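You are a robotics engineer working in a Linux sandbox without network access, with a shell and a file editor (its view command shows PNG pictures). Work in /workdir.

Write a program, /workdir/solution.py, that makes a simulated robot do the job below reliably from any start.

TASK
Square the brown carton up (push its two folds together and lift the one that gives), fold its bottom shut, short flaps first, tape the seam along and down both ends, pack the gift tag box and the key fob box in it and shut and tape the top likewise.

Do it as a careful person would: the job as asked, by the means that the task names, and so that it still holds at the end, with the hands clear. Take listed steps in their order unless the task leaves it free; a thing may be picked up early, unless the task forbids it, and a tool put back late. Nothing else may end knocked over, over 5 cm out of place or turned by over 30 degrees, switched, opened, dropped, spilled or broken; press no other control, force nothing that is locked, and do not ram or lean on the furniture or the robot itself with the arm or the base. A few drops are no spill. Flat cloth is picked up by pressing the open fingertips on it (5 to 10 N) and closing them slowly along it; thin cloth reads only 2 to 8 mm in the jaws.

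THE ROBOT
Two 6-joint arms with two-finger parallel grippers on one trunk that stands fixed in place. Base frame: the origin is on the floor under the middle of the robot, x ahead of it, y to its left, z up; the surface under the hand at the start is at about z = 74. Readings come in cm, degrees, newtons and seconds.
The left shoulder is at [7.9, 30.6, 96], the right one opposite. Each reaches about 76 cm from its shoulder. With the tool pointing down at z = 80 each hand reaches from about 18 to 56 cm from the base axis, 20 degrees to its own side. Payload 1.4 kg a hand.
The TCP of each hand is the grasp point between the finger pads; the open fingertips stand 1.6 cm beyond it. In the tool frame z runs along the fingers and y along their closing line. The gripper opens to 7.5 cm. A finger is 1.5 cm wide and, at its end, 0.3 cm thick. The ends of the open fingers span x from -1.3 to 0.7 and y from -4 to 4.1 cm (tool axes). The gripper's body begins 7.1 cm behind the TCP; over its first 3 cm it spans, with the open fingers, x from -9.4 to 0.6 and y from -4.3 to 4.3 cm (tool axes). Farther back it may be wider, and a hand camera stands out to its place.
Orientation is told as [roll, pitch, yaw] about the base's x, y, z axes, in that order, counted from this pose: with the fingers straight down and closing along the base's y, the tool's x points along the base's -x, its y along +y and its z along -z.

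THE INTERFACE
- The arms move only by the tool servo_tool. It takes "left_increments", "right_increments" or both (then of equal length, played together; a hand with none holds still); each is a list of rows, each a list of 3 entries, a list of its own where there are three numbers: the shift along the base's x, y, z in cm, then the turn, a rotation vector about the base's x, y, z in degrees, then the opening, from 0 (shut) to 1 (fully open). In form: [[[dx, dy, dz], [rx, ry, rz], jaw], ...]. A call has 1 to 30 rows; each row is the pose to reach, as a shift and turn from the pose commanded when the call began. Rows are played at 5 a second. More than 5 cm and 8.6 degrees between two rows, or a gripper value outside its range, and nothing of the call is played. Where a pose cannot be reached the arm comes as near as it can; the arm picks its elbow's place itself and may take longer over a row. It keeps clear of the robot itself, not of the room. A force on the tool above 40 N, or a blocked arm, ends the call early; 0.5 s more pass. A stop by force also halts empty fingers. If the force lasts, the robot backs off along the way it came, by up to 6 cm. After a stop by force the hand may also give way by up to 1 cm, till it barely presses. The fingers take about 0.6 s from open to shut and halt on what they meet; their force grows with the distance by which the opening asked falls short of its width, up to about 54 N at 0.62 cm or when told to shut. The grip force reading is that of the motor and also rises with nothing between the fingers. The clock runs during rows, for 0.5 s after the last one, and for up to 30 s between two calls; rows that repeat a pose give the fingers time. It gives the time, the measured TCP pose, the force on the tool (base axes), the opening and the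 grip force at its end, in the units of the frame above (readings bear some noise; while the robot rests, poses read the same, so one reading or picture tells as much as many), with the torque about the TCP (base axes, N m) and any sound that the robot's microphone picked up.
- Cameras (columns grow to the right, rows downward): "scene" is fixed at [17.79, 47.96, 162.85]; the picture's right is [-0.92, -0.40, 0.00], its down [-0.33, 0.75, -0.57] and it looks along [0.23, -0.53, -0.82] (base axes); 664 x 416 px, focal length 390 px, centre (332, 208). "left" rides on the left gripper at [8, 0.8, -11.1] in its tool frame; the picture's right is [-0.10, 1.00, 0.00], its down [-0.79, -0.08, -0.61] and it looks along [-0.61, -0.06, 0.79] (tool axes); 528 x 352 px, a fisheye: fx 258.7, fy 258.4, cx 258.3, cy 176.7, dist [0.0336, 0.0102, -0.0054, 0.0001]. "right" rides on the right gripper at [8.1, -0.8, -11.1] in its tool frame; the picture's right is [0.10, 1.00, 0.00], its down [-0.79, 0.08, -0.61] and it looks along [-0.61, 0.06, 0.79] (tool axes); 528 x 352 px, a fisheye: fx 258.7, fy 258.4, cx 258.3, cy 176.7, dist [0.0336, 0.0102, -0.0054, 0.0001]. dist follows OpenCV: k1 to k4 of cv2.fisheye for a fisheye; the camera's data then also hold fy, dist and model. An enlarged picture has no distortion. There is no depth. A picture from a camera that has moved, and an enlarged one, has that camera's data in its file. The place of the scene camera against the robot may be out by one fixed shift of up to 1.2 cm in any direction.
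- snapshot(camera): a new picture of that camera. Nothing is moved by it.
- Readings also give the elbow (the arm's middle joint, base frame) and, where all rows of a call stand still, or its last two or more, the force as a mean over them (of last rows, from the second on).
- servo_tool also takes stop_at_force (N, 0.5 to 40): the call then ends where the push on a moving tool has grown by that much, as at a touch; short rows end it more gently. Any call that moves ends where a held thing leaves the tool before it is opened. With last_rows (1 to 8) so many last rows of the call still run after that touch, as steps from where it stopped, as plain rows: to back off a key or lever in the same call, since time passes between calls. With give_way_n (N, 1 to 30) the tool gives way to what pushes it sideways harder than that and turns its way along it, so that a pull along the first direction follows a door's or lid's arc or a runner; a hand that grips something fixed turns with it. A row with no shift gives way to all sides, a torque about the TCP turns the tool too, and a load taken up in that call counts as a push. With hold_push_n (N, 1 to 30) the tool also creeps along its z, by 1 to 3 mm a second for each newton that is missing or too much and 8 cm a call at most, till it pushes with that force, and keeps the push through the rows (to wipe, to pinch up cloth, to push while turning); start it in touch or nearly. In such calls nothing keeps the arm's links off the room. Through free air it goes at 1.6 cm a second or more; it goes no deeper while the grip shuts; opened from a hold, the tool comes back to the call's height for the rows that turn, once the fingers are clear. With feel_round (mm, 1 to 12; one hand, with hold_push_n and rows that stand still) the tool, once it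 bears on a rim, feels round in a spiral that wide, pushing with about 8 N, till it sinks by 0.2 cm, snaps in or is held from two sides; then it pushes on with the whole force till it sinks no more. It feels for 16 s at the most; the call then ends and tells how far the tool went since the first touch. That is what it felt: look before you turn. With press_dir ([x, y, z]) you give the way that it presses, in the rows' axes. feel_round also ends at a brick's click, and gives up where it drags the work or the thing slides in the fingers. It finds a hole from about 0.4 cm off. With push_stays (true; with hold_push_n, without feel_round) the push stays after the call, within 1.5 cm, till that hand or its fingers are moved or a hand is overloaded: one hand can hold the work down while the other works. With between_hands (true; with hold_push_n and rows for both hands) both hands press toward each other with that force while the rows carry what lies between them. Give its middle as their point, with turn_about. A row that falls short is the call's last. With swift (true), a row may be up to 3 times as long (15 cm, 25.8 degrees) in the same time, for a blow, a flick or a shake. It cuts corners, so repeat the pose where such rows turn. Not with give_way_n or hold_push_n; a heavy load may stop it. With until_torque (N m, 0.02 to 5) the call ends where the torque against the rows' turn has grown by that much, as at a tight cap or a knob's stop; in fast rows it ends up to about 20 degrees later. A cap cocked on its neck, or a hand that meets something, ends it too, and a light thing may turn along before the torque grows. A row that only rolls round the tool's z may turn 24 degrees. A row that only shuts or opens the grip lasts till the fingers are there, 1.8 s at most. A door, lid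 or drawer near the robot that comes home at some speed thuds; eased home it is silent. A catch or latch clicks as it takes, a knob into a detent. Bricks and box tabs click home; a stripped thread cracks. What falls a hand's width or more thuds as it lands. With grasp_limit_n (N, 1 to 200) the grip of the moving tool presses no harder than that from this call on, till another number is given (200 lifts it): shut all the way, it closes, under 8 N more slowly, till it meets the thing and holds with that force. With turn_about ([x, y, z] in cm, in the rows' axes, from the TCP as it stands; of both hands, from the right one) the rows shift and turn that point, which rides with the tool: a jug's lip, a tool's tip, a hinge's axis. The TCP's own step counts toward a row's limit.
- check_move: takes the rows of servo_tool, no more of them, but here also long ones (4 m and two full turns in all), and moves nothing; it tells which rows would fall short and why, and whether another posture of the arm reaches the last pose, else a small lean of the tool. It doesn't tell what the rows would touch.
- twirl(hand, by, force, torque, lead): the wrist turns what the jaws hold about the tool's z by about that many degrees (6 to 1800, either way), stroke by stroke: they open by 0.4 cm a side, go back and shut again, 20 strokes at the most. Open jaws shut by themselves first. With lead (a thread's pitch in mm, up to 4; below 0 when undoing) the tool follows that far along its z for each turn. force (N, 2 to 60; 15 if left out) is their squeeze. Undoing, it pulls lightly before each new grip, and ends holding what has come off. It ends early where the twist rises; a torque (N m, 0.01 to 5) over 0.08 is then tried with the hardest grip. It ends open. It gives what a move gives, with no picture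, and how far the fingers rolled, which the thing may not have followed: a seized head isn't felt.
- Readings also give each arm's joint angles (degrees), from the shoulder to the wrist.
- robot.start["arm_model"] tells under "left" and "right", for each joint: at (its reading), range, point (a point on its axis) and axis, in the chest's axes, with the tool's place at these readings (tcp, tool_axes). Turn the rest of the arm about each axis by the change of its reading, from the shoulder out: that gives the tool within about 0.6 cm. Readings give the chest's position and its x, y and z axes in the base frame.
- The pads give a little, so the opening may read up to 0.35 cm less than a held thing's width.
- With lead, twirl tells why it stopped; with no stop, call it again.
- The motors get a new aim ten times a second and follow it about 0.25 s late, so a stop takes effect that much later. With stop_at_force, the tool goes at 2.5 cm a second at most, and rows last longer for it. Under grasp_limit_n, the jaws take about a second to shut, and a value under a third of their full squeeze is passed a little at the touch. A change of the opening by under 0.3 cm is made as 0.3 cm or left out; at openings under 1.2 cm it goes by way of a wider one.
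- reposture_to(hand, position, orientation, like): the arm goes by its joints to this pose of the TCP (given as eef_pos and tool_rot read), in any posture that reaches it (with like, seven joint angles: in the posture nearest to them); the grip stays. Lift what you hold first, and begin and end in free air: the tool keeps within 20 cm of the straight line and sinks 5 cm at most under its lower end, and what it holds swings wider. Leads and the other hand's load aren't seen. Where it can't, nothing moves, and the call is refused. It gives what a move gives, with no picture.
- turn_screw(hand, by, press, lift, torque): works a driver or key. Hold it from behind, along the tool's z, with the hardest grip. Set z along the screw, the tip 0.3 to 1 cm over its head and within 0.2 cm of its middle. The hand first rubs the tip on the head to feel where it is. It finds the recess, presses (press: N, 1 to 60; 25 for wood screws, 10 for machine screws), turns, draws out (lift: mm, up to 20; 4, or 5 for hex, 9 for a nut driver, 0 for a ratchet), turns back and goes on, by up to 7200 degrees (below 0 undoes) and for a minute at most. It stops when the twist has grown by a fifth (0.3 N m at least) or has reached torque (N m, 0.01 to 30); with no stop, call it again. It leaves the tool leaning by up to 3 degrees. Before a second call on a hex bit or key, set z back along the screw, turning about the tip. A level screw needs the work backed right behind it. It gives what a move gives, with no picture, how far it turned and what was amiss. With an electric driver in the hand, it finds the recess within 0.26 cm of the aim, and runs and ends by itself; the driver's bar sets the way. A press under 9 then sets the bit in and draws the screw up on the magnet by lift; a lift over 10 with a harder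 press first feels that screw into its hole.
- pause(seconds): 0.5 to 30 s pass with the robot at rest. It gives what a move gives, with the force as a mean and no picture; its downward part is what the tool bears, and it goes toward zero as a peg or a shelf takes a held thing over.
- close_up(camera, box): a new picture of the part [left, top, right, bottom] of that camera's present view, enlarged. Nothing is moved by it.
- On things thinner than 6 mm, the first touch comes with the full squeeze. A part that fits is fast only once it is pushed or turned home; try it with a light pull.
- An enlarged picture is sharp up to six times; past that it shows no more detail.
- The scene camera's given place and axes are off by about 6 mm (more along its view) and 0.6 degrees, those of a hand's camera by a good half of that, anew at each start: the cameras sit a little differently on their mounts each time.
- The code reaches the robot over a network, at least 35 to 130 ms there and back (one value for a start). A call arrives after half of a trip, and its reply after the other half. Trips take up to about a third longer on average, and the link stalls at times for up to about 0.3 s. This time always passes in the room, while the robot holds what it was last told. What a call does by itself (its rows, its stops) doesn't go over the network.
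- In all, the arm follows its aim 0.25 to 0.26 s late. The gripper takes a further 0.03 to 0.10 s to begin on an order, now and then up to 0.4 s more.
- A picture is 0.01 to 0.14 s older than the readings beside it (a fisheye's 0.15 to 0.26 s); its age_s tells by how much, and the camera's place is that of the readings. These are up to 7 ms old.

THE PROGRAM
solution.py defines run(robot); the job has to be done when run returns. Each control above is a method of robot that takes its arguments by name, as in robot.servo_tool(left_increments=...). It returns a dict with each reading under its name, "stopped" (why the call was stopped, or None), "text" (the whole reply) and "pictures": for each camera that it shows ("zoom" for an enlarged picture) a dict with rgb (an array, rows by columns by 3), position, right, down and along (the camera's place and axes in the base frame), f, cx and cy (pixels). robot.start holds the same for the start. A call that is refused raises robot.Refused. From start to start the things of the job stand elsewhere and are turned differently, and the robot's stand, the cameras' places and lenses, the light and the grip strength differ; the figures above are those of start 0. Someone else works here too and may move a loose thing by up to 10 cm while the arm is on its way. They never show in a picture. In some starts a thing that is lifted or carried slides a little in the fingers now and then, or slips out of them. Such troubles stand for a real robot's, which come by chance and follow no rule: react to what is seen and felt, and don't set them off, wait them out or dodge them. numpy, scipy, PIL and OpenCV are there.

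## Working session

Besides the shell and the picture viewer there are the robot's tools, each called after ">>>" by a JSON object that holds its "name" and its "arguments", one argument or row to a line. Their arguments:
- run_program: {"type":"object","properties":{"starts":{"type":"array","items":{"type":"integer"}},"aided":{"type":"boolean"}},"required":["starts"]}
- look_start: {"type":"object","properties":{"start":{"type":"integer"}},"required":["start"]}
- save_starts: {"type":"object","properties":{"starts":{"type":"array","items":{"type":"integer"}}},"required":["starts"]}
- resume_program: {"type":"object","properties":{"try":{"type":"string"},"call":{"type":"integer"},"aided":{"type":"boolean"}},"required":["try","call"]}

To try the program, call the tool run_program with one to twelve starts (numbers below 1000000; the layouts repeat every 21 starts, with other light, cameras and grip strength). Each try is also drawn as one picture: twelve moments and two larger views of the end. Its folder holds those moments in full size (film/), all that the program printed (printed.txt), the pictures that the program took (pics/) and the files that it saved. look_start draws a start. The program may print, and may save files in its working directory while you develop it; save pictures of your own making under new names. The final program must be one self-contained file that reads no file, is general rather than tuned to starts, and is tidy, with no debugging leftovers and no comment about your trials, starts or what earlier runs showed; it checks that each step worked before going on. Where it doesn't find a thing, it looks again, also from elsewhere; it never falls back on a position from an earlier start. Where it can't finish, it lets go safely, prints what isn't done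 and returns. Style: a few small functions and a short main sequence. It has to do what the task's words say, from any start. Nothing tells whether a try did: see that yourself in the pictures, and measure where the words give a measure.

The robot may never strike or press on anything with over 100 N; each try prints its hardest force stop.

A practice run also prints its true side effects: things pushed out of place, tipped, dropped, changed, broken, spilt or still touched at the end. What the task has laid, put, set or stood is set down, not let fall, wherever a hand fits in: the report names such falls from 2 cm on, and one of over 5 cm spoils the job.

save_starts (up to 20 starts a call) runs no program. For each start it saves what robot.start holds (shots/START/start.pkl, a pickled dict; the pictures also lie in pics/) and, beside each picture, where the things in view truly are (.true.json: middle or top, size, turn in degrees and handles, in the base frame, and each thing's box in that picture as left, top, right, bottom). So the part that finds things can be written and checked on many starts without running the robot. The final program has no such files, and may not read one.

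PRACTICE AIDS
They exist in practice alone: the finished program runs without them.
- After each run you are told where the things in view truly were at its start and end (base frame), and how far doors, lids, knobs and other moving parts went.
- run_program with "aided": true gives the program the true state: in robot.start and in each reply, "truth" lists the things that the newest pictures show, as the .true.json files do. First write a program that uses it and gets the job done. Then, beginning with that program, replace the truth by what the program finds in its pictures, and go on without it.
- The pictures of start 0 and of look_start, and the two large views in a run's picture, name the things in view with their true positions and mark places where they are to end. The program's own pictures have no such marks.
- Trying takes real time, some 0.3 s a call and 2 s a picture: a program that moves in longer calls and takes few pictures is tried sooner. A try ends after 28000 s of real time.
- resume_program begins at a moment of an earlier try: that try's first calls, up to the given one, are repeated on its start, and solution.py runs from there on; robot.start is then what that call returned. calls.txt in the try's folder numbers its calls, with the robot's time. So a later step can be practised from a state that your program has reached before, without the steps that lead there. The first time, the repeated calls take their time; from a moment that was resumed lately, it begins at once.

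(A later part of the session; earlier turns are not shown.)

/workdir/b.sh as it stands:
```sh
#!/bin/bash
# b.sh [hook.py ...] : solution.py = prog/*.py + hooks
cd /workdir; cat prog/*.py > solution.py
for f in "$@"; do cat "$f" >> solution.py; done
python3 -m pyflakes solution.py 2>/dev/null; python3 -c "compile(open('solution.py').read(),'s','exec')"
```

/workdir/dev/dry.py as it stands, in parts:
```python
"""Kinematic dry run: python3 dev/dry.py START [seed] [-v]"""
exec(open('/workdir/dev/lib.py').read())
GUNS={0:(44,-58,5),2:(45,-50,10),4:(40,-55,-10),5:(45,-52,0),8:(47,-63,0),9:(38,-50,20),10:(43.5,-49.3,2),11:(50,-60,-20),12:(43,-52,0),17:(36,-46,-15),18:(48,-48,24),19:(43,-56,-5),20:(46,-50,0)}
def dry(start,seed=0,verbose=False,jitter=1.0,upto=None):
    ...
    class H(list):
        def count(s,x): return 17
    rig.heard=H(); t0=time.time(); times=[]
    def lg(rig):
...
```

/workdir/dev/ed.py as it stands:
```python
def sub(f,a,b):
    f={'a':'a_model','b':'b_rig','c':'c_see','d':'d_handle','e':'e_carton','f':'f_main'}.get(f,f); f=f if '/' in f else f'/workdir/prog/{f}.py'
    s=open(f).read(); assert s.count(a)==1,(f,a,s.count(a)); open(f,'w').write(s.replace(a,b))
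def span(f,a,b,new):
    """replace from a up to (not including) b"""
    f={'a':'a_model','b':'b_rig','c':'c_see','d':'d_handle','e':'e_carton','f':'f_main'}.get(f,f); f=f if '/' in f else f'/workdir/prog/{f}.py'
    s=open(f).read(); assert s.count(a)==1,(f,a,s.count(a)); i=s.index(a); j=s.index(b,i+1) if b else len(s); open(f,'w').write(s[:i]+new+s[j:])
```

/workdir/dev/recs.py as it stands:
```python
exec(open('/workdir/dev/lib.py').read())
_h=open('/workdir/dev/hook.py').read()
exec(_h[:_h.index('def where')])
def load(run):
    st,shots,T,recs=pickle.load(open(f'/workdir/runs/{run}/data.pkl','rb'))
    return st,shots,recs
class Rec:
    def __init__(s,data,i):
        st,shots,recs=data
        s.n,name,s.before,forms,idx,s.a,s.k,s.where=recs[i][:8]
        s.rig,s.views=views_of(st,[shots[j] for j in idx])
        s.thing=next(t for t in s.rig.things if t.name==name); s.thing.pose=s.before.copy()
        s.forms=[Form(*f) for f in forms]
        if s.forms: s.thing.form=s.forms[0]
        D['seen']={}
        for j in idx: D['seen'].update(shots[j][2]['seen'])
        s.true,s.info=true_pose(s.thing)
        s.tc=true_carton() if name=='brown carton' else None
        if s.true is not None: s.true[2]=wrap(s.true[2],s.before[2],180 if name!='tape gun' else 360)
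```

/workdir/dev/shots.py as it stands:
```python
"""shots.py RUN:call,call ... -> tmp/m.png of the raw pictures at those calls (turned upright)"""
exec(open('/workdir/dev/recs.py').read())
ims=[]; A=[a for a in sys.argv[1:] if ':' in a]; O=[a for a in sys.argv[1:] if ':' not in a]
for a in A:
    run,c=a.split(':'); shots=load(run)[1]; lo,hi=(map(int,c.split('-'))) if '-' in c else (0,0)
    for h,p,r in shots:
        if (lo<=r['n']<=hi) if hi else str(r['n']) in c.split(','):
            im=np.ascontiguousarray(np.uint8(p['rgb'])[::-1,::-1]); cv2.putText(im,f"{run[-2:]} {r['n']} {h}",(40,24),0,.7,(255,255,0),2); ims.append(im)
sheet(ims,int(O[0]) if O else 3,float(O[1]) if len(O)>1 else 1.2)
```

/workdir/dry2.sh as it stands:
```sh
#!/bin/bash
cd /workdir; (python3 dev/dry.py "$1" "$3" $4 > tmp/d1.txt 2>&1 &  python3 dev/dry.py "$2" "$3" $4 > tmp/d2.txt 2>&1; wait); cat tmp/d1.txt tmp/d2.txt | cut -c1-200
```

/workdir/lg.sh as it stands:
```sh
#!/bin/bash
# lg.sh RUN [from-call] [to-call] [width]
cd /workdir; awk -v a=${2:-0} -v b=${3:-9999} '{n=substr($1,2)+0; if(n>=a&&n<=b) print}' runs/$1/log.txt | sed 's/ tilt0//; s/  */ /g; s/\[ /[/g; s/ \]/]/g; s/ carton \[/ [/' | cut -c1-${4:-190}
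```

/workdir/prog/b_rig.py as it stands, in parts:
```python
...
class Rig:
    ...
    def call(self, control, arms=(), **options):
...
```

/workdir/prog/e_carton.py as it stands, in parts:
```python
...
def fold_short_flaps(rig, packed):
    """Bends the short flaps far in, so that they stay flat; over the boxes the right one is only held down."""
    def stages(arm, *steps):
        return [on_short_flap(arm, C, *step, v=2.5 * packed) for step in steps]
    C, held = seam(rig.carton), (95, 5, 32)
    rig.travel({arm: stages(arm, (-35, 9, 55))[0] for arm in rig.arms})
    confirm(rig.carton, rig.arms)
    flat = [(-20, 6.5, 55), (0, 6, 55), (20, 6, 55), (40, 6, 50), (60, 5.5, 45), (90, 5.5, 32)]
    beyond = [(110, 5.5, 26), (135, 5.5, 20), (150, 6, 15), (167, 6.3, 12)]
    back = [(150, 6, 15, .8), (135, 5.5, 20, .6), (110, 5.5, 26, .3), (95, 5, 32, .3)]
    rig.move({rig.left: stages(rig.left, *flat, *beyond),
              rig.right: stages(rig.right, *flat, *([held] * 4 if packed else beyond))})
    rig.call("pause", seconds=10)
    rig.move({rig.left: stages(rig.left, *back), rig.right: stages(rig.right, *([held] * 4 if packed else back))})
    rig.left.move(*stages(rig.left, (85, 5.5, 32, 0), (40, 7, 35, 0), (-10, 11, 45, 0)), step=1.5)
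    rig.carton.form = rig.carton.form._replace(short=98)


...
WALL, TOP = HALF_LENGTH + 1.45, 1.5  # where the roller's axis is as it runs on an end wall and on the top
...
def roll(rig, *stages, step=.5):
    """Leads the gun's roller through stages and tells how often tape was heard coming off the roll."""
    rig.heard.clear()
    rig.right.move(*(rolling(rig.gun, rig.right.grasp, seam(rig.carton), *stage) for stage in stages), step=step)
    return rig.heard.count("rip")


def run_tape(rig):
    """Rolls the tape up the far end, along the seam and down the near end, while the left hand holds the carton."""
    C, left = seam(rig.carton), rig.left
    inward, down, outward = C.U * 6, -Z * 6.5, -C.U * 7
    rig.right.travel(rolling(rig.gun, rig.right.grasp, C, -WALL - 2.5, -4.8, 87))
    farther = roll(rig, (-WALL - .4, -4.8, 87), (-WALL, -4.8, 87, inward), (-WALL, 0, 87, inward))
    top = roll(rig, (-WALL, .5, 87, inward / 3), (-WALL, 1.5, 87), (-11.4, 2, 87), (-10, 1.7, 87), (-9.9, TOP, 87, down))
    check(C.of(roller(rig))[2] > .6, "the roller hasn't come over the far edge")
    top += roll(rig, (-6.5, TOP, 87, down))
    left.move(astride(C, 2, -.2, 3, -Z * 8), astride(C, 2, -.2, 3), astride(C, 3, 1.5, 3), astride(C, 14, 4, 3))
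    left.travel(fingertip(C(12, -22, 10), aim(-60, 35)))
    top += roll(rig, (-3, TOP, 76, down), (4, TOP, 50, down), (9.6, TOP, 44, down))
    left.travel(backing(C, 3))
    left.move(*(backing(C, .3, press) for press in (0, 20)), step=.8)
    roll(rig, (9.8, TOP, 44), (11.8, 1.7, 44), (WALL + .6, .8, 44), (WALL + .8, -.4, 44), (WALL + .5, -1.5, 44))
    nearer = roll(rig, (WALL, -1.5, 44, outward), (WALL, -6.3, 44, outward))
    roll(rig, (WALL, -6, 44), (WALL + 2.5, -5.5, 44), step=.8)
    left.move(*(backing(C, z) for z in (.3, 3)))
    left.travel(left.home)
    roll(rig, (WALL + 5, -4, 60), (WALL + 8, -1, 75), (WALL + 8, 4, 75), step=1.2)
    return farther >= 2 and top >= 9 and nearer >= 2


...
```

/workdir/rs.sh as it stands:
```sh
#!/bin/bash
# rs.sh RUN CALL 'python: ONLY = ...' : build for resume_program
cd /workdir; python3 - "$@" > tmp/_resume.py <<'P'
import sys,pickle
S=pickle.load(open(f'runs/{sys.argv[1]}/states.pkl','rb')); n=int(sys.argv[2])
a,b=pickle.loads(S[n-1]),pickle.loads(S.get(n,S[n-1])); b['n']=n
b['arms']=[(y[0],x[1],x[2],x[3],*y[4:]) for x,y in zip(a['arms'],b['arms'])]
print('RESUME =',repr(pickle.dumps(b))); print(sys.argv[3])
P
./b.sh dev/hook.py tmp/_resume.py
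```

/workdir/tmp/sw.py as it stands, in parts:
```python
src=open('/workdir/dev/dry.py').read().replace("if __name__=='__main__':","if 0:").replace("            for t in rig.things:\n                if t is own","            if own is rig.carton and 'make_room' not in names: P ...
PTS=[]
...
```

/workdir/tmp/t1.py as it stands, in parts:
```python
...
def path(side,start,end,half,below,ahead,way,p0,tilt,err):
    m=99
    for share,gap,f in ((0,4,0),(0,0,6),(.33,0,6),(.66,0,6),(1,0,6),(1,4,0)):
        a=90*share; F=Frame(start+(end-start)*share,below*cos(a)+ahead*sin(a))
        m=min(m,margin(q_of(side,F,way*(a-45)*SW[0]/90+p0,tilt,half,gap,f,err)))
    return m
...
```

```bash
cd /workdir; ./lg.sh 093_start16 0 9999 180
```

```text
[365 0s] ===== pack
[368 728s] find<pack #0 82/0.99 d0.2 tag [43.1 20.8 -0.4] err [-0.2 0.1 -0.4] z77.7
[372 732s] confirm<take_flap #1 101/0.94 d0.5 st93,2,2,5 [44.5 -1.7 179.] err [-0.3 0.4 -0.5] z79.2 th87 FB90 RB101 BB90 LB101
[375 742s] drag_by_flap l miss[0.1 -0. 0.4] [42.5 -1.8 90.9] z79.5 tilt1 th87 FB90 RB100 BB90 LB100
[383 751s] find<place_carton #2 263/0.82 d0.8 st93,-1,-2,0 [42.7 -1.7 90.4] err [0.2 0. -0.4] z79.2 th87 FB90 BB90 LB100
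[386 756s] confirm<take #3 83/1.00 d0.1 tag [43. 20.8 -0.5] err [-0.3 0.1 -0.5] z77.7
[389 766s] lower_in l miss[0.1 0.1 0.2] [42.5 -1.8 90.8] z79.2 th87 FB90 RB100 BB90 LB100
[390 773s] lower_in l miss[0.1 0.1 0.6] [42.5 -1.8 90.8] z79.2 th87 FB90 RB100 BB90 LB94
[392 778s] lower_in l miss[0. -0.1 -0.1] [42.5 -1.7 90.8] z79.2 th87 FB90 RB99 BB90 LB93
[398 783s] find<pack #4 315/0.89 d0.1 st92,-1,0,-1 [42.7 -1.8 90.] err [0.1 -0. -0.8] z79.2 th87 FB90 BB90 LB93
[401 787s] find<pack #5 34/0.77 d0.4 fob [60.1 21.5 -11.1] err [-0.1 0.3 -0.1] z77.0
[406 796s] confirm<take #6 73/1.00 d0.4 fob [59.8 21.7 -11.6] err [-0.4 0.5 -0.6] z77.0
[414 813s] relocate<pack #7 76/1.00 d0.4 fob [43.4 21.1 -0.3] err [-0.3 0.3 -0.3] z77.0
[417 816s] confirm<take #8 74/1.00 d0.0 fob [43.3 21.1 -0.2] err [-0.4 0.3 -0.2] z77.0
[420 827s] lower_in l miss[0.1 0.1 0.4] [42.5 -1.7 90.8] z79.2 th87 FB90 RB99 BB90 LB93
[421 833s] lower_in l miss[-0.1 0.2 -0.] [42.5 -1.7 90.8] z79.2 th87 FB90 RB99 BB90 LB93
[423 839s] lower_in l miss[-0. -0. -0.3] [42.5 -1.7 90.8] z79.2 th87 FB90 RB99 BB90 LB92
[429 844s] find<pack #9 295/0.89 d0.0 st92,-1,2,-2 [42.7 -1.8 90.] err [0.1 -0. -0.7] z79.2 th87 FB90 BB90 LB92
[429 844s] ===== folding the top shut
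[435 853s] confirm<fold_short_flaps #10 250/0.72 d0.4 st92,-6,0,-7 [42.4 -1.4 90.2] err [-0.1 0.3 -0.5] z79.2 th87 FB90 RB99 BB90 LB92
[436 860s] fold_short_flaps l miss[-0.5 0.4 0.1] r miss[0.4 0.3 0.5] [42.4 -1.2 90.2] z79.2 th87 FB90 RB99 RT168 BB90 LB90 LT89
[438 874s] fold_short_flaps l miss[-0.3 0.4 -0.6] r miss[0.4 0.3 0.5] [42.5 -1.2 90.1] z79.2 th87 FB90 RB99 RT107 BB90 LB90 LT90
[439 877s] fold_short_flaps l miss[0. 0.1 -0.2] [42.5 -1.2 90.1] z79.2 th87 FB90 RB99 RT102 BB90 LB90 LT90
[442 880s] find<fold_flaps #11 166/0.88 d0.6 st93,-2,2,98 [42.4 -0.8 89.6] err [-0. 0.4 -0.5] z79.2 th87 FB90 RT102 BB90 LB90 LT90
[445 884s] confirm<take_flap #12 103/0.81 d0.3 st93,-0,-1,98 [42.5 -1.1 90.8] err [0. 0.1 0.7] z79.2 th87 FB90 RT102 BB90 LB90 LT90
[448 890s] crease l miss[0.1 0.2 0.3] [42.4 -1.2 90.2] z79.2 th87 FB90 RT102 BB90 BT30 LB90 LT91
[451 900s] MOVED gift tag box [42.7 -8.6 0.] [51.1 -26.9 5.] drag_by_flap<fold_flaps
[451 900s] MOVED key fob box [42.1 -1.2 -3.] [49.8 -19.7 3.] drag_by_flap<fold_flaps
[451 900s] drag_by_flap l miss[-0.6 0.1 0.4] [50.2 -19.7 95.4] z79.2 th87 FB90 RT102 BB90 BT29 LB90 LT80
[452 903s] crease l miss[-0.5 -0.2 0.1] [50.6 -20.2 94.9] z79.2 th87 FB90 RT102 BB90 BT83 LB90 LT89
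[454 911s] crease l miss[-0.3 -0.3 0.1] [50.7 -20.3 95.7] z79.2 th87 FB90 RT102 BB90 BT44 LB90 LT86
[462 922s] find<fold_flaps #13 304/0.82 d1.2 st93,42,2,98 [50.8 -20.4 95.6] err [0.1 -0.1 -0.1] z79.2 th87 FB90 RB99 RT102 BB90 BT44 LB90 LT84
[466 928s] confirm<take_flap #14 110/0.69 d0.4 st94,41,-2,97 [51.1 -20.3 96.1] err [0.4 0. 0.4] z79.2 th87 FB90 RB99 RT102 BB90 BT44 LB90 LT84
[469 934s] drag_by_flap l miss[-0.2 -0.2 0.2] [50.6 -19.9 96.1] z79.2 th87 FB90 RB99 RT102 BB90 BT44 LB90 LT84
[470 936s] crease l miss[0.3 -0.1 1.1] [51.4 -19.8 97.9] z79.8 tilt4 th89 FB90 FT22 RB99 RT102 BB90 BT42 LB90 LT85
[471 939s] crease l miss[0.1 -0. 0.1] [51.5 -19.8 97.] z79.3 th89 FB90 FT82 RB99 RT102 BB90 BT42 LB90 LT89
[473 947s] crease l miss[0.2 0. 0.] [51.4 -19.7 97.] z79.2 th89 FB90 FT43 RB99 RT102 BB90 BT42 LB90 LT87
[474 951s] MOVED gift tag box [52.7 -26.9 5.] [52. -5.3 69.] drag_by_flap<fold_flaps
[474 951s] MOVED key fob box [51.1 -19.5 4.] [44.6 -3.4 68.] drag_by_flap<fold_flaps
[474 951s] drag_by_flap l miss[-0.1 -0.3 0.] [44.9 -3.2 160.8] z79.3 th89 FB90 FT44 RB99 RT102 BB90 BT42 LB90 LT87
[482 961s] find<fold_flaps #15 261/0.78 d0.7 st93,43,46,97 [45.2 -2.9 158.6] err [0.1 0.1 -0.8] z79.2 th89 FB90 FT44 RT102 BB90 BT43 LB90 LT87
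[482 961s] ===== taping the top
[485 965s] confirm<shut_flaps #16 103/0.84 d0.2 st93,45,46,98 [45.2 -2.6 159.2] err [0.2 0.3 -0.2] z79.2 th89 FB90 FT44 RT102 BB90 BT43 LB90 LT87
[486 972s] shut_flaps l miss[-0.7 0.5 -0.3] [45. -2.9 159.] z79.2 th89 FB90 FT90 RT102 BB90 BT90 LB90 LT90
[489 974s] find<shut_flaps #17 177/0.99 d0.6 st92,89,91,98 [45.1 -3.2 158.7] err [0.1 -0.3 -0.3] z79.2 th89 FB90 FT90 RT102 BB90 BT90 LB90 LT90
[492 978s] confirm<take #18 108/0.94 d0.1 gun [46.6 -47.2 -101.] err [-0.1 -0.4 1.] 
[497 998s] run_tape<tape_shut heard: rip, rip
[497 998s] roller [-12. 0.1 -0.6] push [5.8 0.8 1.2] axis [-0.5 0.2] slope 88 slack 25 [45. -2.9 159.1] z79.2 th
[498 1004s] run_tape<tape_shut heard: rip
[499 1005s] roller [-9.7 0.4 1.] push [0.1 -0. -5.7] axis [0.3 0.7] slope 88 slack 29 [45. -2.9 159.1] z79.2 th
[500 1007s] run_tape<tape_shut heard: rip
[500 1007s] roller [-7.6 0.2 1.] push [0.6 0.4 -5.3] axis [0.8 0.4] slope 86 slack 38 [45. -2.9 159.1] z79.2 th
[501 1013s] run_tape l miss[0.1 -0. -0.1] [45. -2.9 159.1] z79.2 th89 FB90 FT90 RT102 BB90 BT90 LB90 LT90
[503 1021s] run_tape<tape_shut heard: rip, rip, rip, rip
[504 1028s] run_tape<tape_shut heard: rip, rip, rip, rip
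[505 1030s] run_tape<tape_shut heard: rip, rip
[505 1030s] roller [9.6 0.4 1.] push [-0.5 -0.5 -6.3] axis [0.6 0.5] slope 45 slack 30 [45. -2.9 159.2] z79.2 th
[507 1037s] run_tape l miss[-0.5 0.4 -0.4] [45. -2.9 159.3] z79.2 th89 FB90 FT90 RT102 BB90 BT90 LB90 LT90
[508 1043s] roller [12.9 -0.1 -1.3] push [-0.7 -0.8 -1.] axis [0.2 -0.3] slope 44 slack 29 [45. -2.9 159.3] z79.2 th
[509 1048s] run_tape<tape_shut heard: rip, rip, snap, rip
[509 1048s] roller [11.7 0.3 -5.8] push [-6.1 -0. -0.] axis [0.7 0.5] slope 43 slack 22 [45.1 -2.9 159.1] z79.2 th
[510 1050s] roller [14.9 0.1 -5.6] push [0.4 0.3 0.5] axis [-0. 0.2] slope 44 slack 23 [45.1 -2.9 159.1] z79.2 th
[511 1054s] run_tape l miss[-0.1 0. -0.5] [45. -2.9 159.1] z79.2 th89 FB90 FT90 RT102 BB90 BT90 LB90 LT90
[513 1061s] run_tape<tape_shut heard: snap
[513 1061s] roller [20.5 -0.2 3.9] push [0.1 1. 1.2] axis [-0.3 -0.] slope 75 slack 31 [45. -2.9 159.1] z79.2 th
[520 1077s] find<tape_shut #19 85/0.91 d0.2 gun [46.9 -46.2 -101.1] err [-0.2 -0.5 0.9] 
[526 1085s] find<tape_shut #20 368/0.90 d0.4 st91,89,89,97 [45.1 -2.8 158.7] err [0.1 0.1 -0.3] z79.2 th89 FB90 FT90 RT102 BB90 BT90 LB90 LT90
[531 1096s] confirm<take #21 83/1.00 d0.5 gun [46.9 -45.8 -101.3] err [-0.2 -0.1 0.7] 
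[539 1114s] relocate<tidy_up #22 79/0.99 d0.6 gun [33.6 -48.8 18.4] err [-0.8 -0.5 0.4] 
[541 1119s] Done.
```

View /workdir/runs/093_start16/film.png

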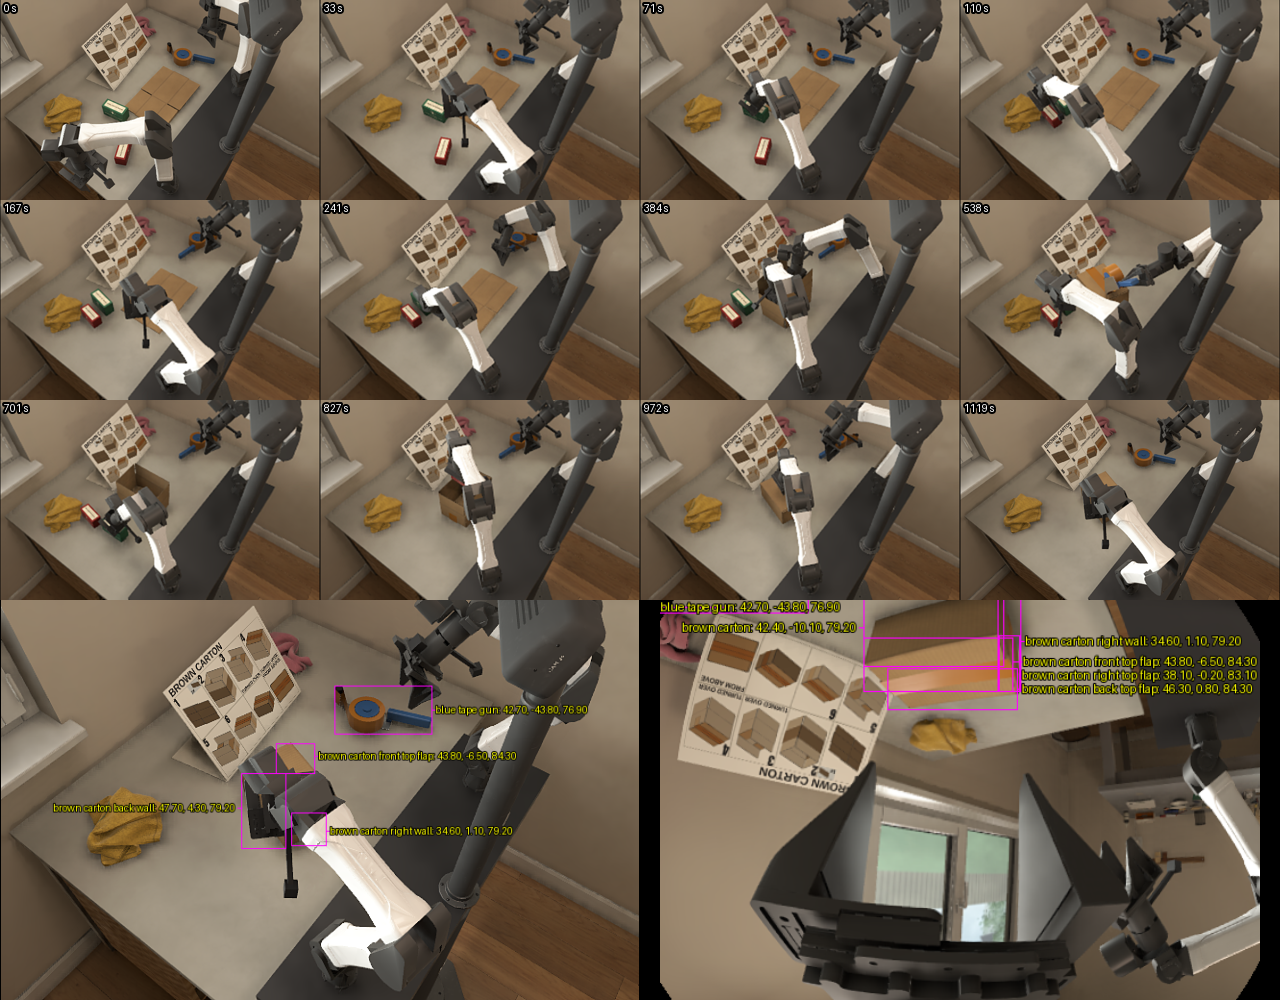

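```bash
cd /workdir; python3 dev/shots.py 093_start16:395,398,426,429,442,459,479,523,526 3 1.1
```

```text
(no output)
```

View /workdir/tmp/m.png

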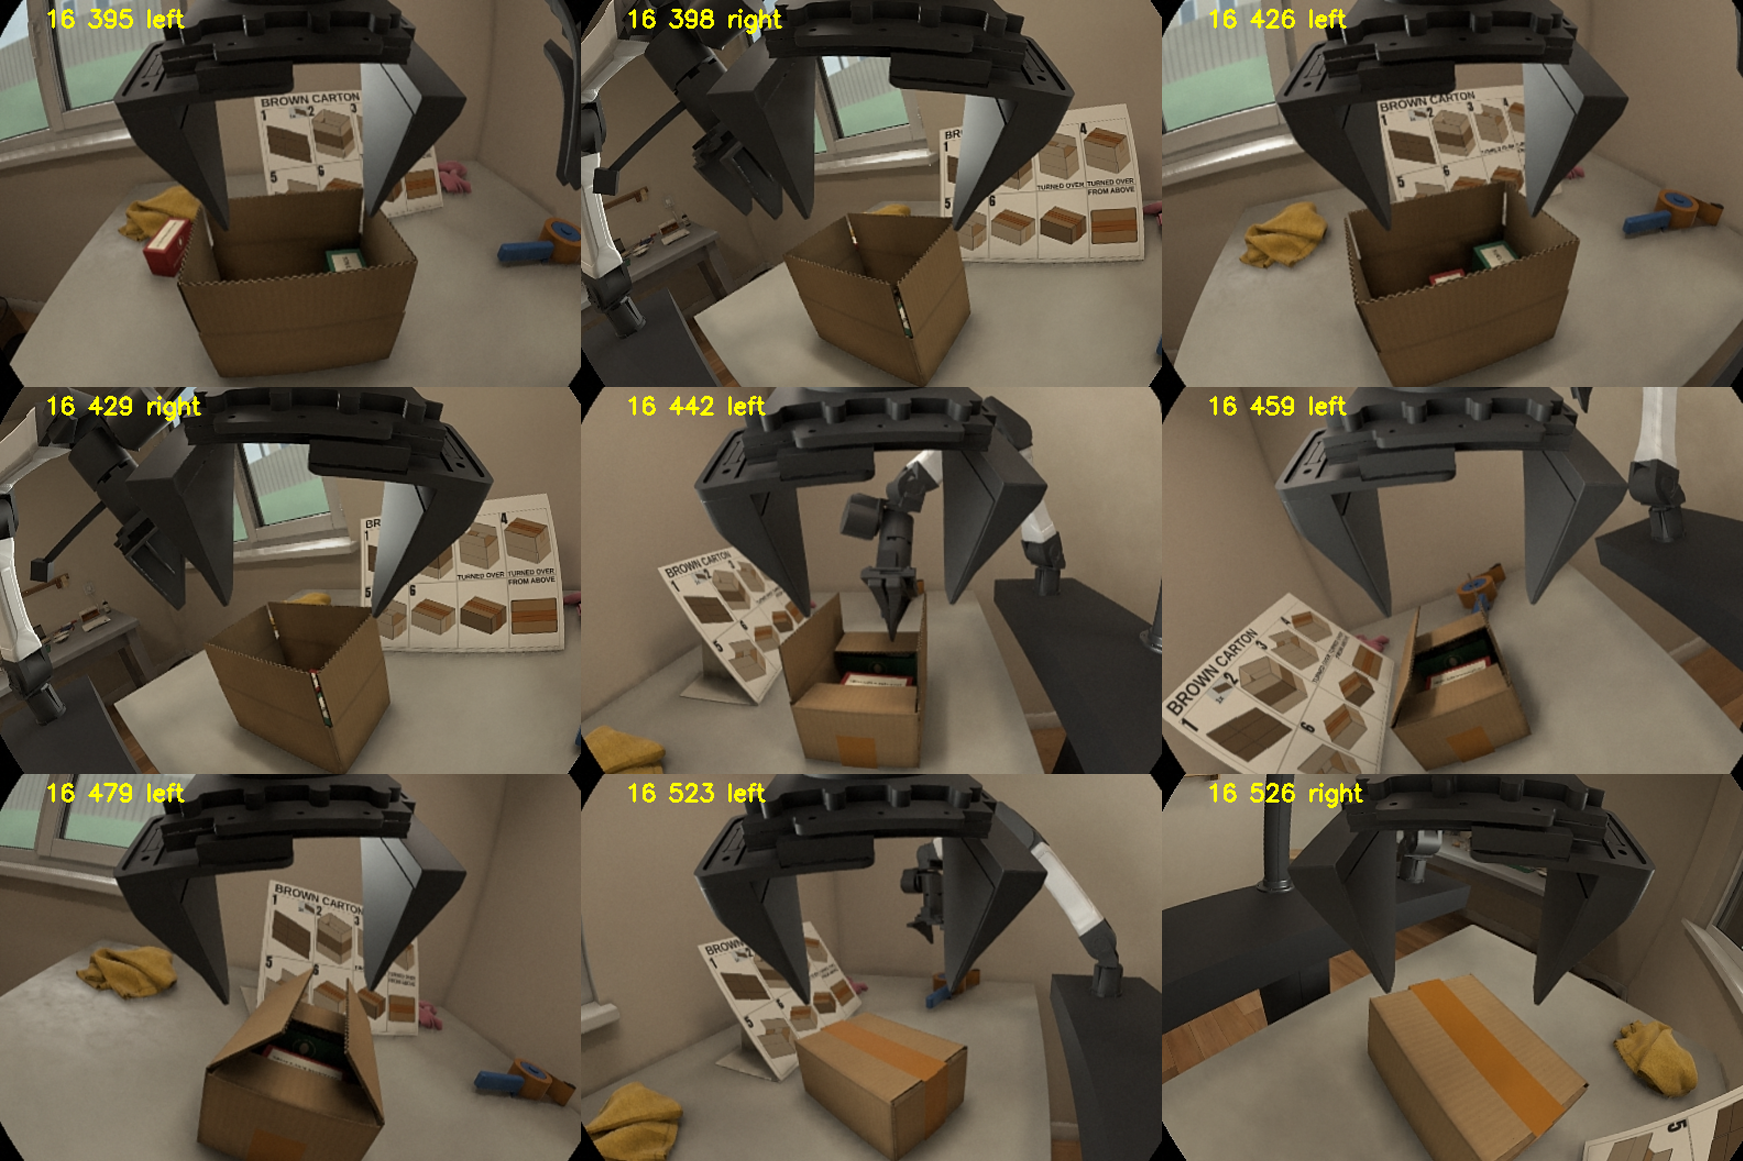

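```bash
cd /workdir; grep -n "def short_flaps" -A22 src/geo.py | cut -c1-170; grep -l "BF" runs/06[0-5]*/printed.txt | while read f; do echo $f; cut -c1-170 $f | tail -12; done
```

```text
209:def short_flaps(d, c, deep=(168, 168), wait=15):
210-    S = {"left": 1, "right": -1}
211-    def at(f, r, tilt, load=1):
212-        out = {}
213-        for (h, s), top in zip(S.items(), deep):
214-            g = min(f, top); a = np.radians(g)
215-            F = load * (0.35 * (0.4 * g + 7.8) / r + (g > 85)) * (g > 0)
216-            out[h] = tip_cmd(h, c + Y*s*(11 - r*np.sin(a) + .35*np.cos(a)) + Z*(4.7 + r*np.cos(a) + .35*np.sin(a)), aim(-90*s, tilt), -F*(Y*s*np.cos(a) + Z*np.sin(a))
217-        return out
218-    def run(*ws):
219-        ws = [at(*w) for w in ws]
220-        d.path({h: [w[h] for w in ws] for h in S}, step=1); tips(d, "short"); true_carton(d)
221-    glide(d, at(-40, 7, 55))
222-    run((0, 6, 55), (20, 6, 55), (40, 6, 50), (60, 5.5, 45), (90, 5.5, 32))
223-    run((110, 5.5, 26), (135, 5.5, 20), (150, 6, 15), (168, 6.3, 11))
224-    d.call("pause", seconds=wait); true_carton(d)
225-    run((150, 6, 15, .8), (135, 5.5, 20, .6), (110, 5.5, 26, .3), (85, 5.5, 32, 0), (50, 6, 35, 0))
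226-
227-
228-def long_flaps(d, C):
229-    RL = aim(C.az + 180, 52)
230-    def left(u, v, z, gap, push=(0,0,0)):
231-        return tip_cmd("left", C(u, v, z), RL, push, gap / 7.5)
runs/060_start13/printed.txt
   [80] carton [43.8 -0.3 86.6] u [ 0.02 -1.    0.  ] w [-0. -0. -1.] th 87.4 {'RBF': 105.0, 'LBF': 100.1} res 0.06 12
   [82] carton [43.7 -0.3 86.6] u [ 0.03 -1.   -0.  ] w [-0.  0. -1.] th 87.2 {'RBF': 60.1, 'LBF': 58.3} res 0.07 12
[85] deep 1 l [44.4  5.2 90.7] F [-0.  1.  3.] r [44.4 -5.6 90.8] F [-0. -1.  4.]  
   [85] carton [43.8 -0.2 86.6] u [ 0.03 -1.    0.  ] w [-0. -0. -1.] th 87.4 {'RBF': 104.0, 'LBF': 100.4} res 0.07 12
   [87] carton [43.6 -0.3 86.6] u [ 0.03 -1.   -0.  ] w [-0.  0. -1.] th 87.1 {'RBF': 60.1, 'LBF': 58.3} res 0.07 12
[91] deep 2 l [44.3  5.2 90.7] F [-0.  1.  3.] r [44.4 -5.5 90.7] F [-0. -0.  3.]  
   [91] carton [43.7 -0.2 86.6] u [ 0.03 -1.   -0.  ] w [-0.  0. -1.] th 87.4 {'RBF': 104.9, 'LBF': 100.7} res 0.07 12
   [93] carton [43.7 -0.2 86.6] u [ 0.03 -1.    0.  ] w [-0. -0. -1.] th 87.2 {'RBF': 60.1, 'LBF': 58.3} res 0.07 12
[99] deep 4 l [44.2  5.1 90.7] F [-0.  1.  3.] r [44.5 -5.4 90.6] F [ 0. -0.  3.]  
   [99] carton [43.8 -0.2 86.6] u [ 0.03 -1.    0.  ] w [-0. -0. -1.] th 87.4 {'RBF': 105.5, 'LBF': 100.3} res 0.07 12
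   [101] carton [43.7 -0.3 86.6] u [ 0.02 -1.   -0.  ] w [ 0.  0. -1.] th 87.1 {'RBF': 60.1, 'LBF': 58.3} res 0.08 12
   [103] carton [43.7 -0.3 86.6] u [ 0.02 -1.   -0.  ] w [ 0.  0. -1.] th 87.1 {'RBF': 60.1, 'LBF': 58.3} res 0.08 12
runs/061_start13/printed.txt
   [73] carton [43.8 -0.2 86.6] u [ 0.03 -1.    0.  ] w [ 0. -0. -1.] th 87.2 {'RBF': 60.1, 'LBF': 58.3} res 0.07 12
SHORT 75 ['right hand out of reach, approached as far as the arm can: row 5 (row 5: joint 4 at its end (1 is at the shoulder); short by 2.1 cm and 0.0 degrees)']
runs/062_start13/printed.txt
[89] f 20 l [43.3  7.4 96.4] F [-0.  6.  1.] r [43.5 -7.5 96.6] F [-1. -7.  2.]  
   [89] carton [42.4 -0.1 86.6] u [ 1.   -0.01  0.  ] w [ 0. -0. -1.] th 89.8 {'FBF': 4.9, 'RBF': 60.1, 'BBF': 5.1, 'LBF': 58.3} res 0.07 12
[90] f 30 l [43.9  7.4 95.9] F [-1. 10.  2.] r [43.8 -7.6 95.6] F [-1. -9.  2.]  
   [90] carton [42.4 -0.1 86.6] u [ 1.   -0.01  0.  ] w [ 0.  0. -1.] th 89.8 {'FBF': 4.9, 'RBF': 60.1, 'BBF': 5.1, 'LBF': 58.3} res 0.07 12
[91] f 45 l [44.7  7.5 94.5] F [-0. 13.  3.] r [44.6 -7.7 94.5] F [ -1. -14.   3.]  
   [91] carton [42.4 -0.1 86.6] u [ 1.   -0.01  0.  ] w [ 0.  0. -1.] th 89.8 {'FBF': 4.9, 'RBF': 60.1, 'BBF': 5.1, 'LBF': 58.3} res 0.07 12
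[92] f 60 l [45.   7.7 92.8] F [-0. 15.  3.] r [44.7 -7.9 92.6] F [ -1. -15.   3.]  
   [92] carton [42.4 -0.1 86.6] u [ 1.   -0.02  0.  ] w [ 0.  0. -1.] th 89.8 {'FBF': 4.8, 'RBF': 60.1, 'BBF': 5.1, 'LBF': 58.3} res 0.07 12
[93] f 80 l [45.6  7.8 91.2] F [-1. 18.  4.] r [45.  -7.8 91.5] F [ -3. -19.   5.]  
   [93] carton [42.5 -0.  86.6] u [ 1.   -0.02 -0.  ] w [-0. -0. -1.] th 89.9 {'RBF': 60.0, 'LBF': 58.3} res 0.06 12
[94] f 100 l [47.4  8.  91.3] F [-0. 20.  6.] r [45.8 -7.7 91.5] F [ -3. -22.   8.]  
   [94] carton [42.5  0.2 86.6] u [ 1.   -0.02 -0.  ] w [-0. -0. -1.] th 89.9 {'RBF': 60.0, 'BTF': 3.1, 'LBF': 58.3} res 0.06 12
runs/063_start13/printed.txt
[129] f 90 l [49.9  2.6 95.7] F [4. 7. 6.] r [39.9 -4.9 91.4] F [-7. -8.  5.]  
   [129] carton [46.2 -0.2 86.6] u [ 0.7  -0.71 -0.  ] w [-0.  0. -1.] th 88.8 {'RBF': 86.9, 'BBF': 35.7, 'LBF': 83.8} res 0.06 11
[130] f 105 l [49.6  2.2 94.7] F [4. 7. 6.] r [40.3 -4.6 90.7] F [-6. -6.  4.]  
   [130] carton [46.7  0.1 86.6] u [ 0.69 -0.72 -0.  ] w [-0. -0. -1.] th 88.8 {'RBF': 88.1, 'BBF': 53.7, 'BTF': 4.5, 'LBF': 86.4} res 0.08 11
[131] f 115 l [49.1  1.8 94.4] F [3. 6. 7.] r [39.9 -5.  89. ] F [-4. -4.  2.]  
   [131] carton [46.3 -0.2 86.6] u [ 0.69 -0.72 -0.  ] w [-0.  0. -1.] th 88.7 {'RBF': 88.4, 'BBF': 58.5, 'LBF': 86.9} res 0.07 11
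[134] f 70 l [45.   0.1 94.6] F [ 1. -1.  1.] r [41.5 -4.4 93.3] F [-1. -1.  1.]  
   [134] carton [47.3  1.  86.6] u [ 0.73 -0.68  0.  ] w [ 0. -0. -1.] th 87.4 {'RBF': 88.9, 'BBF': 60.6, 'BTF': 2.3, 'LBF': 87.1} res 0.07 12
[135] f 40 l [45.2  1.6 96.4] F [ 0. -1.  0.] r [40.8 -5.6 95.9] F [ 1.  1. -1.]  
   [135] carton [47.3  1.  86.6] u [ 0.73 -0.68 -0.  ] w [-0. -0. -1.] th 87.4 {'RBF': 88.4, 'BBF': 36.9, 'BTF': 2.1, 'LBF': 87.1} res 0.08 12
[136] f 0 l [46.9  4.7 97.4] F [-0. -0.  1.] r [39.  -8.6 97.2] F [ 0.  1. -0.]  
   [136] carton [48.   1.7 87.2] u [ 0.73 -0.68  0.  ] w [-0.05 -0.05 -1.  ] th 87.4 {'RBF': 88.3, 'BBF': 33.0, 'BTF': 2.1, 'LBF': 87.1} res 0.06 12
runs/064_start13/printed.txt
[138] f 45 l [ 7.8 -3.7  3.6] F [ 3. -8.  6.] r [-1.5  8.4 -7.3] F [-0.  2.  4.]  
   [138] carton [49.7  5.5 86.6] u [0.99 0.13 0.  ] w [ 0.  0. -1.] th 89.9 {'FBF': 11.0, 'FTF': -2.8, 'RBF': 85.7, 'BBF': 26.2, 'LBF': 83.7} res 0.09 12
[139] f 60 l [ 7.6 -3.2  3.2] F [ 5. -8. 11.] r [-1.5  8.5 -7.3] F [-1.  2.  4.]  
   [139] carton [49.7  5.5 86.6] u [0.99 0.14 0.  ] w [ 0. -0. -1.] th 89.4 {'FBF': 11.0, 'FTF': -2.6, 'RBF': 85.9, 'BBF': 34.0, 'LBF': 84.4} res 0.08 12
[140] f 75 l [ 7.  -2.3  2.1] F [ 3. -6. 10.] r [-1.5  8.5 -7.3] F [-1.  2.  4.]  
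   [140] carton [49.7  5.5 86.6] u [0.99 0.14 0.  ] w [ 0. -0. -1.] th 89.4 {'FBF': 11.0, 'FTF': -2.6, 'RBF': 88.0, 'BBF': 60.0, 'LBF': 87.4} res 0.09 12
[141] f 90 l [ 6.9 -2.3  1.8] F [ 9. -5. 16.] r [-1.5  8.5 -7.3] F [-1.  2.  3.]  
   [141] carton [49.7  5.5 86.6] u [ 0.99  0.14 -0.  ] w [-0. -0. -1.] th 89.0 {'FBF': 10.8, 'FTF': -2.6, 'RBF': 88.4, 'BBF': 64.0, 'LBF': 87.6} res 0.08 12
[142] both l [ 7.6 -2.4  0.2] F [ 5. -4. 25.] r [-1.4  8.4 -7.3] F [-1.  2.  3.]  
   [142] carton [49.6  5.8 86.6] u [0.99 0.14 0.  ] w [ 0.  0. -1.] th 88.7 {'FBF': 7.7, 'FTF': -4.9, 'RBF': 88.9, 'BBF': 71.5, 'BTF': 2.3, 'LBF': 88.1} res 0.07 12
[143] free l [ 8.  -2.  -0.8] F [ 2. -3. 21.] r [-4.1  2.2  6.6] F [-0. -1. -1.]  
   [143] carton [49.6  6.3 86.6] u [ 0.99  0.15 -0.  ] w [-0.  0. -1.] th 88.7 {'FBF': 5.5, 'FTF': -4.8, 'RBF': 90.0, 'BBF': 90.3, 'BTF': 4.8, 'LBF': 90.1} res 0.06 12
runs/065_start13/printed.txt
[111] f 45 l [ 7.5 -4.4  4.1] F [ 5. -7.  5.] r [-2.5  6.6 -5.3] F [-1.  2.  4.]  
   [111] carton [51.4  6.2 86.6] u [0.98 0.22 0.  ] w [ 0.  0. -1.] th 92.2 {'FBF': 12.4, 'RBF': 102.5, 'BBF': 17.3, 'LBF': 102.6} res 0.08 11
[112] f 60 l [ 7.  -3.6  3.7] F [ 5. -7.  7.] r [-2.5  6.6 -5.3] F [-1.  2.  4.]  
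   [112] carton [51.4  6.2 86.6] u [0.98 0.22 0.  ] w [ 0.  0. -1.] th 92.3 {'FBF': 12.4, 'RBF': 102.5, 'BBF': 29.6, 'LBF': 102.6} res 0.06 11
[113] f 75 l [ 6.5 -2.7  2.9] F [ 4. -6.  9.] r [-2.5  6.6 -5.3] F [-1.  2.  4.]  
   [113] carton [51.4  6.2 86.6] u [0.98 0.22 0.  ] w [ 0.  0. -1.] th 92.3 {'FBF': 12.5, 'RBF': 102.5, 'BBF': 48.7, 'LBF': 102.6} res 0.07 11
[114] f 90 l [ 6.  -1.5  1.6] F [ 1. -3.  7.] r [-2.5  6.6 -5.3] F [-1.  2.  4.]  
   [114] carton [51.3  6.5 86.6] u [0.98 0.22 0.  ] w [ 0. -0. -1.] th 92.3 {'FBF': 9.2, 'RBF': 102.5, 'BBF': 76.9, 'LBF': 102.6} res 0.06 11
[115] both l [ 7.5 -0.7  0. ] F [ 2. -2. 18.] r [-2.4  6.5 -5.3] F [-1.  2.  4.]  
   [115] carton [51.2  6.9 86.6] u [0.98 0.22 0.  ] w [ 0. -0. -1.] th 92.2 {'FBF': 5.9, 'RBF': 102.5, 'BBF': 90.6, 'BTF': 4.4, 'LBF': 102.6} res 0.06 11
[116] free l [ 7.4 -0.7 -0. ] F [ 1. -2. 18.] r [-4.1  2.2  6.7] F [-0. -0. -1.]  
   [116] carton [51.   7.5 86.6] u [0.98 0.22 0.  ] w [ 0. -0. -1.] th 92.0 {'RBF': 102.4, 'BBF': 90.7, 'BTF': 8.5, 'LBF': 102.6} res 0.06 11
```

```bash
cd /workdir; cat > tmp/e1.py <<'E'
import sys; sys.path.insert(0,'/workdir/dev')
from ed import *
sub('e','(WALL, -6.3, 44, outward))\n    roll(rig, (WALL, -6, 44), ','(WALL, -5.7, 44, outward))\n    roll(rig, (WALL, -5.3, 44), ')
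sub('e','rig.call("pause", seconds=10)','rig.call("pause", seconds=1)')
sub('/workdir/dev/dry.py',"        def count(s,x): return 17","        def count(s,x): return 17\n        def clear(s): pass")
E
python3 tmp/e1.py; timeout 500 ./dry2.sh "[6]" "[20]" "[1]"; ./b.sh dev/hook.py
```

```text
6 1 times [45, 195, 247, 360, 470, 654, 743, 854, 884] calls 407 pics 106 cpu 30
    NEAR make_room carry:82 l gift tag box 1.3
    NEAR make_room take:57 l key fob box 0.4
    NEAR make_room carry:82 l key fob box 0.4
    NEAR shut_bott tumble:152 carton gift tag box 1.4
    NEAR pack_boxe take:57 l brown carton 1.4
Traceback (most recent call last):
  File "/workdir/dev/dry.py", line 86, in <module>
    for seed in eval(a[1]) if len(a)>1 else [0]: dry(s,seed,'-v' in sys.argv,upto=int(a[2]) if len(a)>2 else None)
                                                 ~~~^^^^^^^^^^^^^^^^^^^^^^^^^^^^^^^^^^^^^^^^^^^^^^^^^^^^^^^^^^^^^^
  File "/workdir/dev/dry.py", line 5, in dry
    G=globals(); m=Mock(G,start); T=m.T; rng=np.random.default_rng(seed*100+start)
                   ~~~~^^^^^^^^^
  File "/workdir/dev/mock.py", line 11, in __init__
    s.G=G; s.start=pickle.load(open(f'/workdir/shots/{start}/start.pkl','rb')); s.T=truth_of(start); s.start['truth']=list(s.T.values())
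                               ~~~~^^^^^^^^^^^^^^^^^^^^^^^^^^^^^^^^^^^^^^^^^^
FileNotFoundError: [Errno 2] No such file or directory: '/workdir/shots/20/start.pkl'
```

>>> {"name": "run_program", "arguments": {
  "starts": [6,20],
  "aided": true
}}

```text
start 6: the program ran to its end; ended at 502 s after 273 calls; force stops 0; side effects: none; picture: runs/094_start6/film.png
truly, at the start (base frame, cm): brown carton middle [51.2, -11.2, 74.2], turned -90.0 degrees; gift tag box middle [60.7, 9.0, 77.7], turned -160.0 degrees; brown carton inside top [46.7, -11.2, 81.8], turned -90.0 degrees; key fob box middle [51.6, 20.3, 77.0], turned -180.0 degrees; brown carton back bottom flap middle [42.3, -26.2, 75.1], turned to 0.0 degrees (shut 90.0, open 0.0); blue tape gun middle [52.2, -50.2, 76.9], turned 0.0 degrees; brown carton back wall middle [51.2, -26.2, 75.1], turned to 178.0 degrees (shut 90.0, open 0.0)
truly, at the end (base frame, cm): brown carton middle [41.0, -0.3, 74.2], turned -87.0 degrees; gift tag box middle [61.1, 13.8, 77.7], turned -114.0 degrees; key fob box middle [60.4, 21.9, 77.0], turned -101.0 degrees; brown carton back bottom flap middle [32.2, -1.5, 89.5], turned to 0.1 degrees (shut 90.0, open 0.0); brown carton right bottom flap middle [33.1, -12.2, 81.8], turned to 0.2 degrees (shut 90.0, open 0.0); brown carton left bottom flap middle [32.1, 10.1, 81.9], turned to 0.0 degrees (shut 90.0, open 0.0); brown carton back wall middle [41.1, -1.1, 89.5], turned to 93.2 degrees (shut 90.0, open 0.0); brown carton right wall middle [41.6, -11.9, 81.8], turned to 86.8 degrees (shut 90.0, open 0.0); brown carton left wall middle [40.6, 10.5, 81.9], turned to 86.8 degrees (shut 90.0, open 0.0); brown carton back top flap middle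 [49.9, -0.7, 89.6], turned to -0.6 degrees (shut 90.0, open 0.0); brown carton left top flap middle [49.0, 10.8, 81.9], turned to 1.1 degrees (shut 90.0, open 0.0); brown carton right top flap middle [50.0, -11.4, 81.8], turned to 0.5 degrees (shut 90.0, open 0.0); brown carton front bottom flap middle [32.2, -0.7, 74.3], turned to 1.1 degrees (shut 90.0, open 0.0)
truly, parts that move: brown carton back bottom flap turns from 90 (shut) to 0 (open) degrees: 0 at the start, 0 to 0.1 on the way, 0.1 at the end; brown carton back wall turns from 90 (shut) to 0 (open) degrees: 178 at the start, 45 to 178 on the way, 93.2 at the end; brown carton front bottom flap turns from 90 (shut) to 0 (open) degrees: 0 at the start, 0 to 1.1 on the way, 1.1 at the end; brown carton left bottom flap turns from 90 (shut) to 0 (open) degrees: 0 at the start, 0 to 0 on the way, 0 at the end; brown carton right bottom flap turns from 90 (shut) to 0 (open) degrees: -0 at the start, -0 to 0.2 on the way, 0.2 at the end; brown carton left wall turns from 90 (shut) to 0 (open) degrees: 2 at the start, 2 to 135 on the way, 86.8 at the end; brown carton left top flap turns from 90 (shut) to 0 (open) degrees: 0 at the start, 0 to 3.2 on the way, 1.1 at the end; brown carton front top flap turns from 90 (shut) to 0 (open) degrees: 0 at the start, 0 to 7.7 on the way, 1.2 at the end
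[256] Trouble: it didn't work to turn the carton
[273] Not done: folding the bottom shut, taping the bottom, packing the boxes, folding the top shut, taping the top

start 20: the program ran to its end; ended at 67 s after 49 calls; force stops 0; side effects: none; picture: runs/094_start20/film.png
truly, at the start (base frame, cm): brown carton middle [47.4, -5.2, 74.2], turned -65.0 degrees; gift tag box middle [63.5, 12.3, 77.7], turned -172.0 degrees; brown carton inside top [43.4, -7.1, 81.8], turned -65.0 degrees; key fob box middle [55.4, 24.8, 77.0], turned 1.0 degrees; brown carton left bottom flap middle [38.3, -5.6, 74.8], turned to 0.0 degrees (shut 90.0, open 0.0); brown carton front bottom flap middle [39.4, -8.9, 74.2], turned to 0.0 degrees (shut 90.0, open 0.0); brown carton back bottom flap middle [45.6, -22.6, 75.1], turned to 0.0 degrees (shut 90.0, open 0.0); brown carton left wall middle [46.0, -2.0, 74.8], turned to 2.0 degrees (shut 90.0, open 0.0); brown carton back wall middle [53.7, -18.9, 75.1], turned to 178.0 degrees (shut 90.0, open 0.0); brown carton left top flap middle [53.7, 1.5, 74.8], turned to 0.0 degrees (shut 90.0, open 0.0); brown carton front top flap middle [55.5, -1.6, 74.2], turned to 0.0 degrees (shut 90.0, open 0.0); brown carton back top flap middle [61.7, -15.2, 75.1], turned to 0.0 degrees (shut 90.0, open 0.0)
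truly, at the end (base frame, cm): brown carton middle [47.4, -5.2, 74.2], turned -65.0 degrees; gift tag box middle [63.5, 12.3, 77.7], turned -172.0 degrees; brown carton inside top [43.4, -7.1, 81.8], turned -65.0 degrees; key fob box middle [55.4, 24.8, 77.0], turned 1.0 degrees; brown carton back bottom flap middle [45.6, -22.6, 75.1], turned to 0.0 degrees (shut 90.0, open 0.0); brown carton front bottom flap middle [39.4, -8.9, 74.2], turned to 0.0 degrees (shut 90.0, open 0.0); brown carton left bottom flap middle [38.3, -5.6, 74.8], turned to 0.0 degrees (shut 90.0, open 0.0); brown carton right bottom flap middle [47.4, -25.6, 74.4], turned to -0.0 degrees (shut 90.0, open 0.0)
truly, parts that move: brown carton left bottom flap turns from 90 (shut) to 0 (open) degrees: 0 at the start, 0 to 0 on the way, 0 at the end; brown carton front bottom flap turns from 90 (shut) to 0 (open) degrees: 0 at the start, 0 to 0 on the way, 0 at the end; brown carton back bottom flap turns from 90 (shut) to 0 (open) degrees: 0 at the start, 0 to 0 on the way, 0 at the end; brown carton left wall turns from 90 (shut) to 0 (open) degrees: 2 at the start, 2 to 2 on the way, 2 at the end; brown carton back wall turns from 90 (shut) to 0 (open) degrees: 178 at the start, 178 to 178 on the way, 178 at the end; brown carton left top flap turns from 90 (shut) to 0 (open) degrees: 0 at the start, 0 to 0 on the way, 0 at the end; brown carton front top flap turns from 90 (shut) to 0 (open) degrees: 0 at the start, 0 to 0 on the way, 0 at the end; brown carton back top flap turns from 90 (shut) to 0 (open) degrees: 0 at the start, 0 to 0 on the way, 0 at the end
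[45] Trouble: no hand can move the gift tag box
[49] Not done: making room, squaring the carton up, folding the bottom shut, taping the bottom, packing the boxes, folding the top shut, taping the top
```

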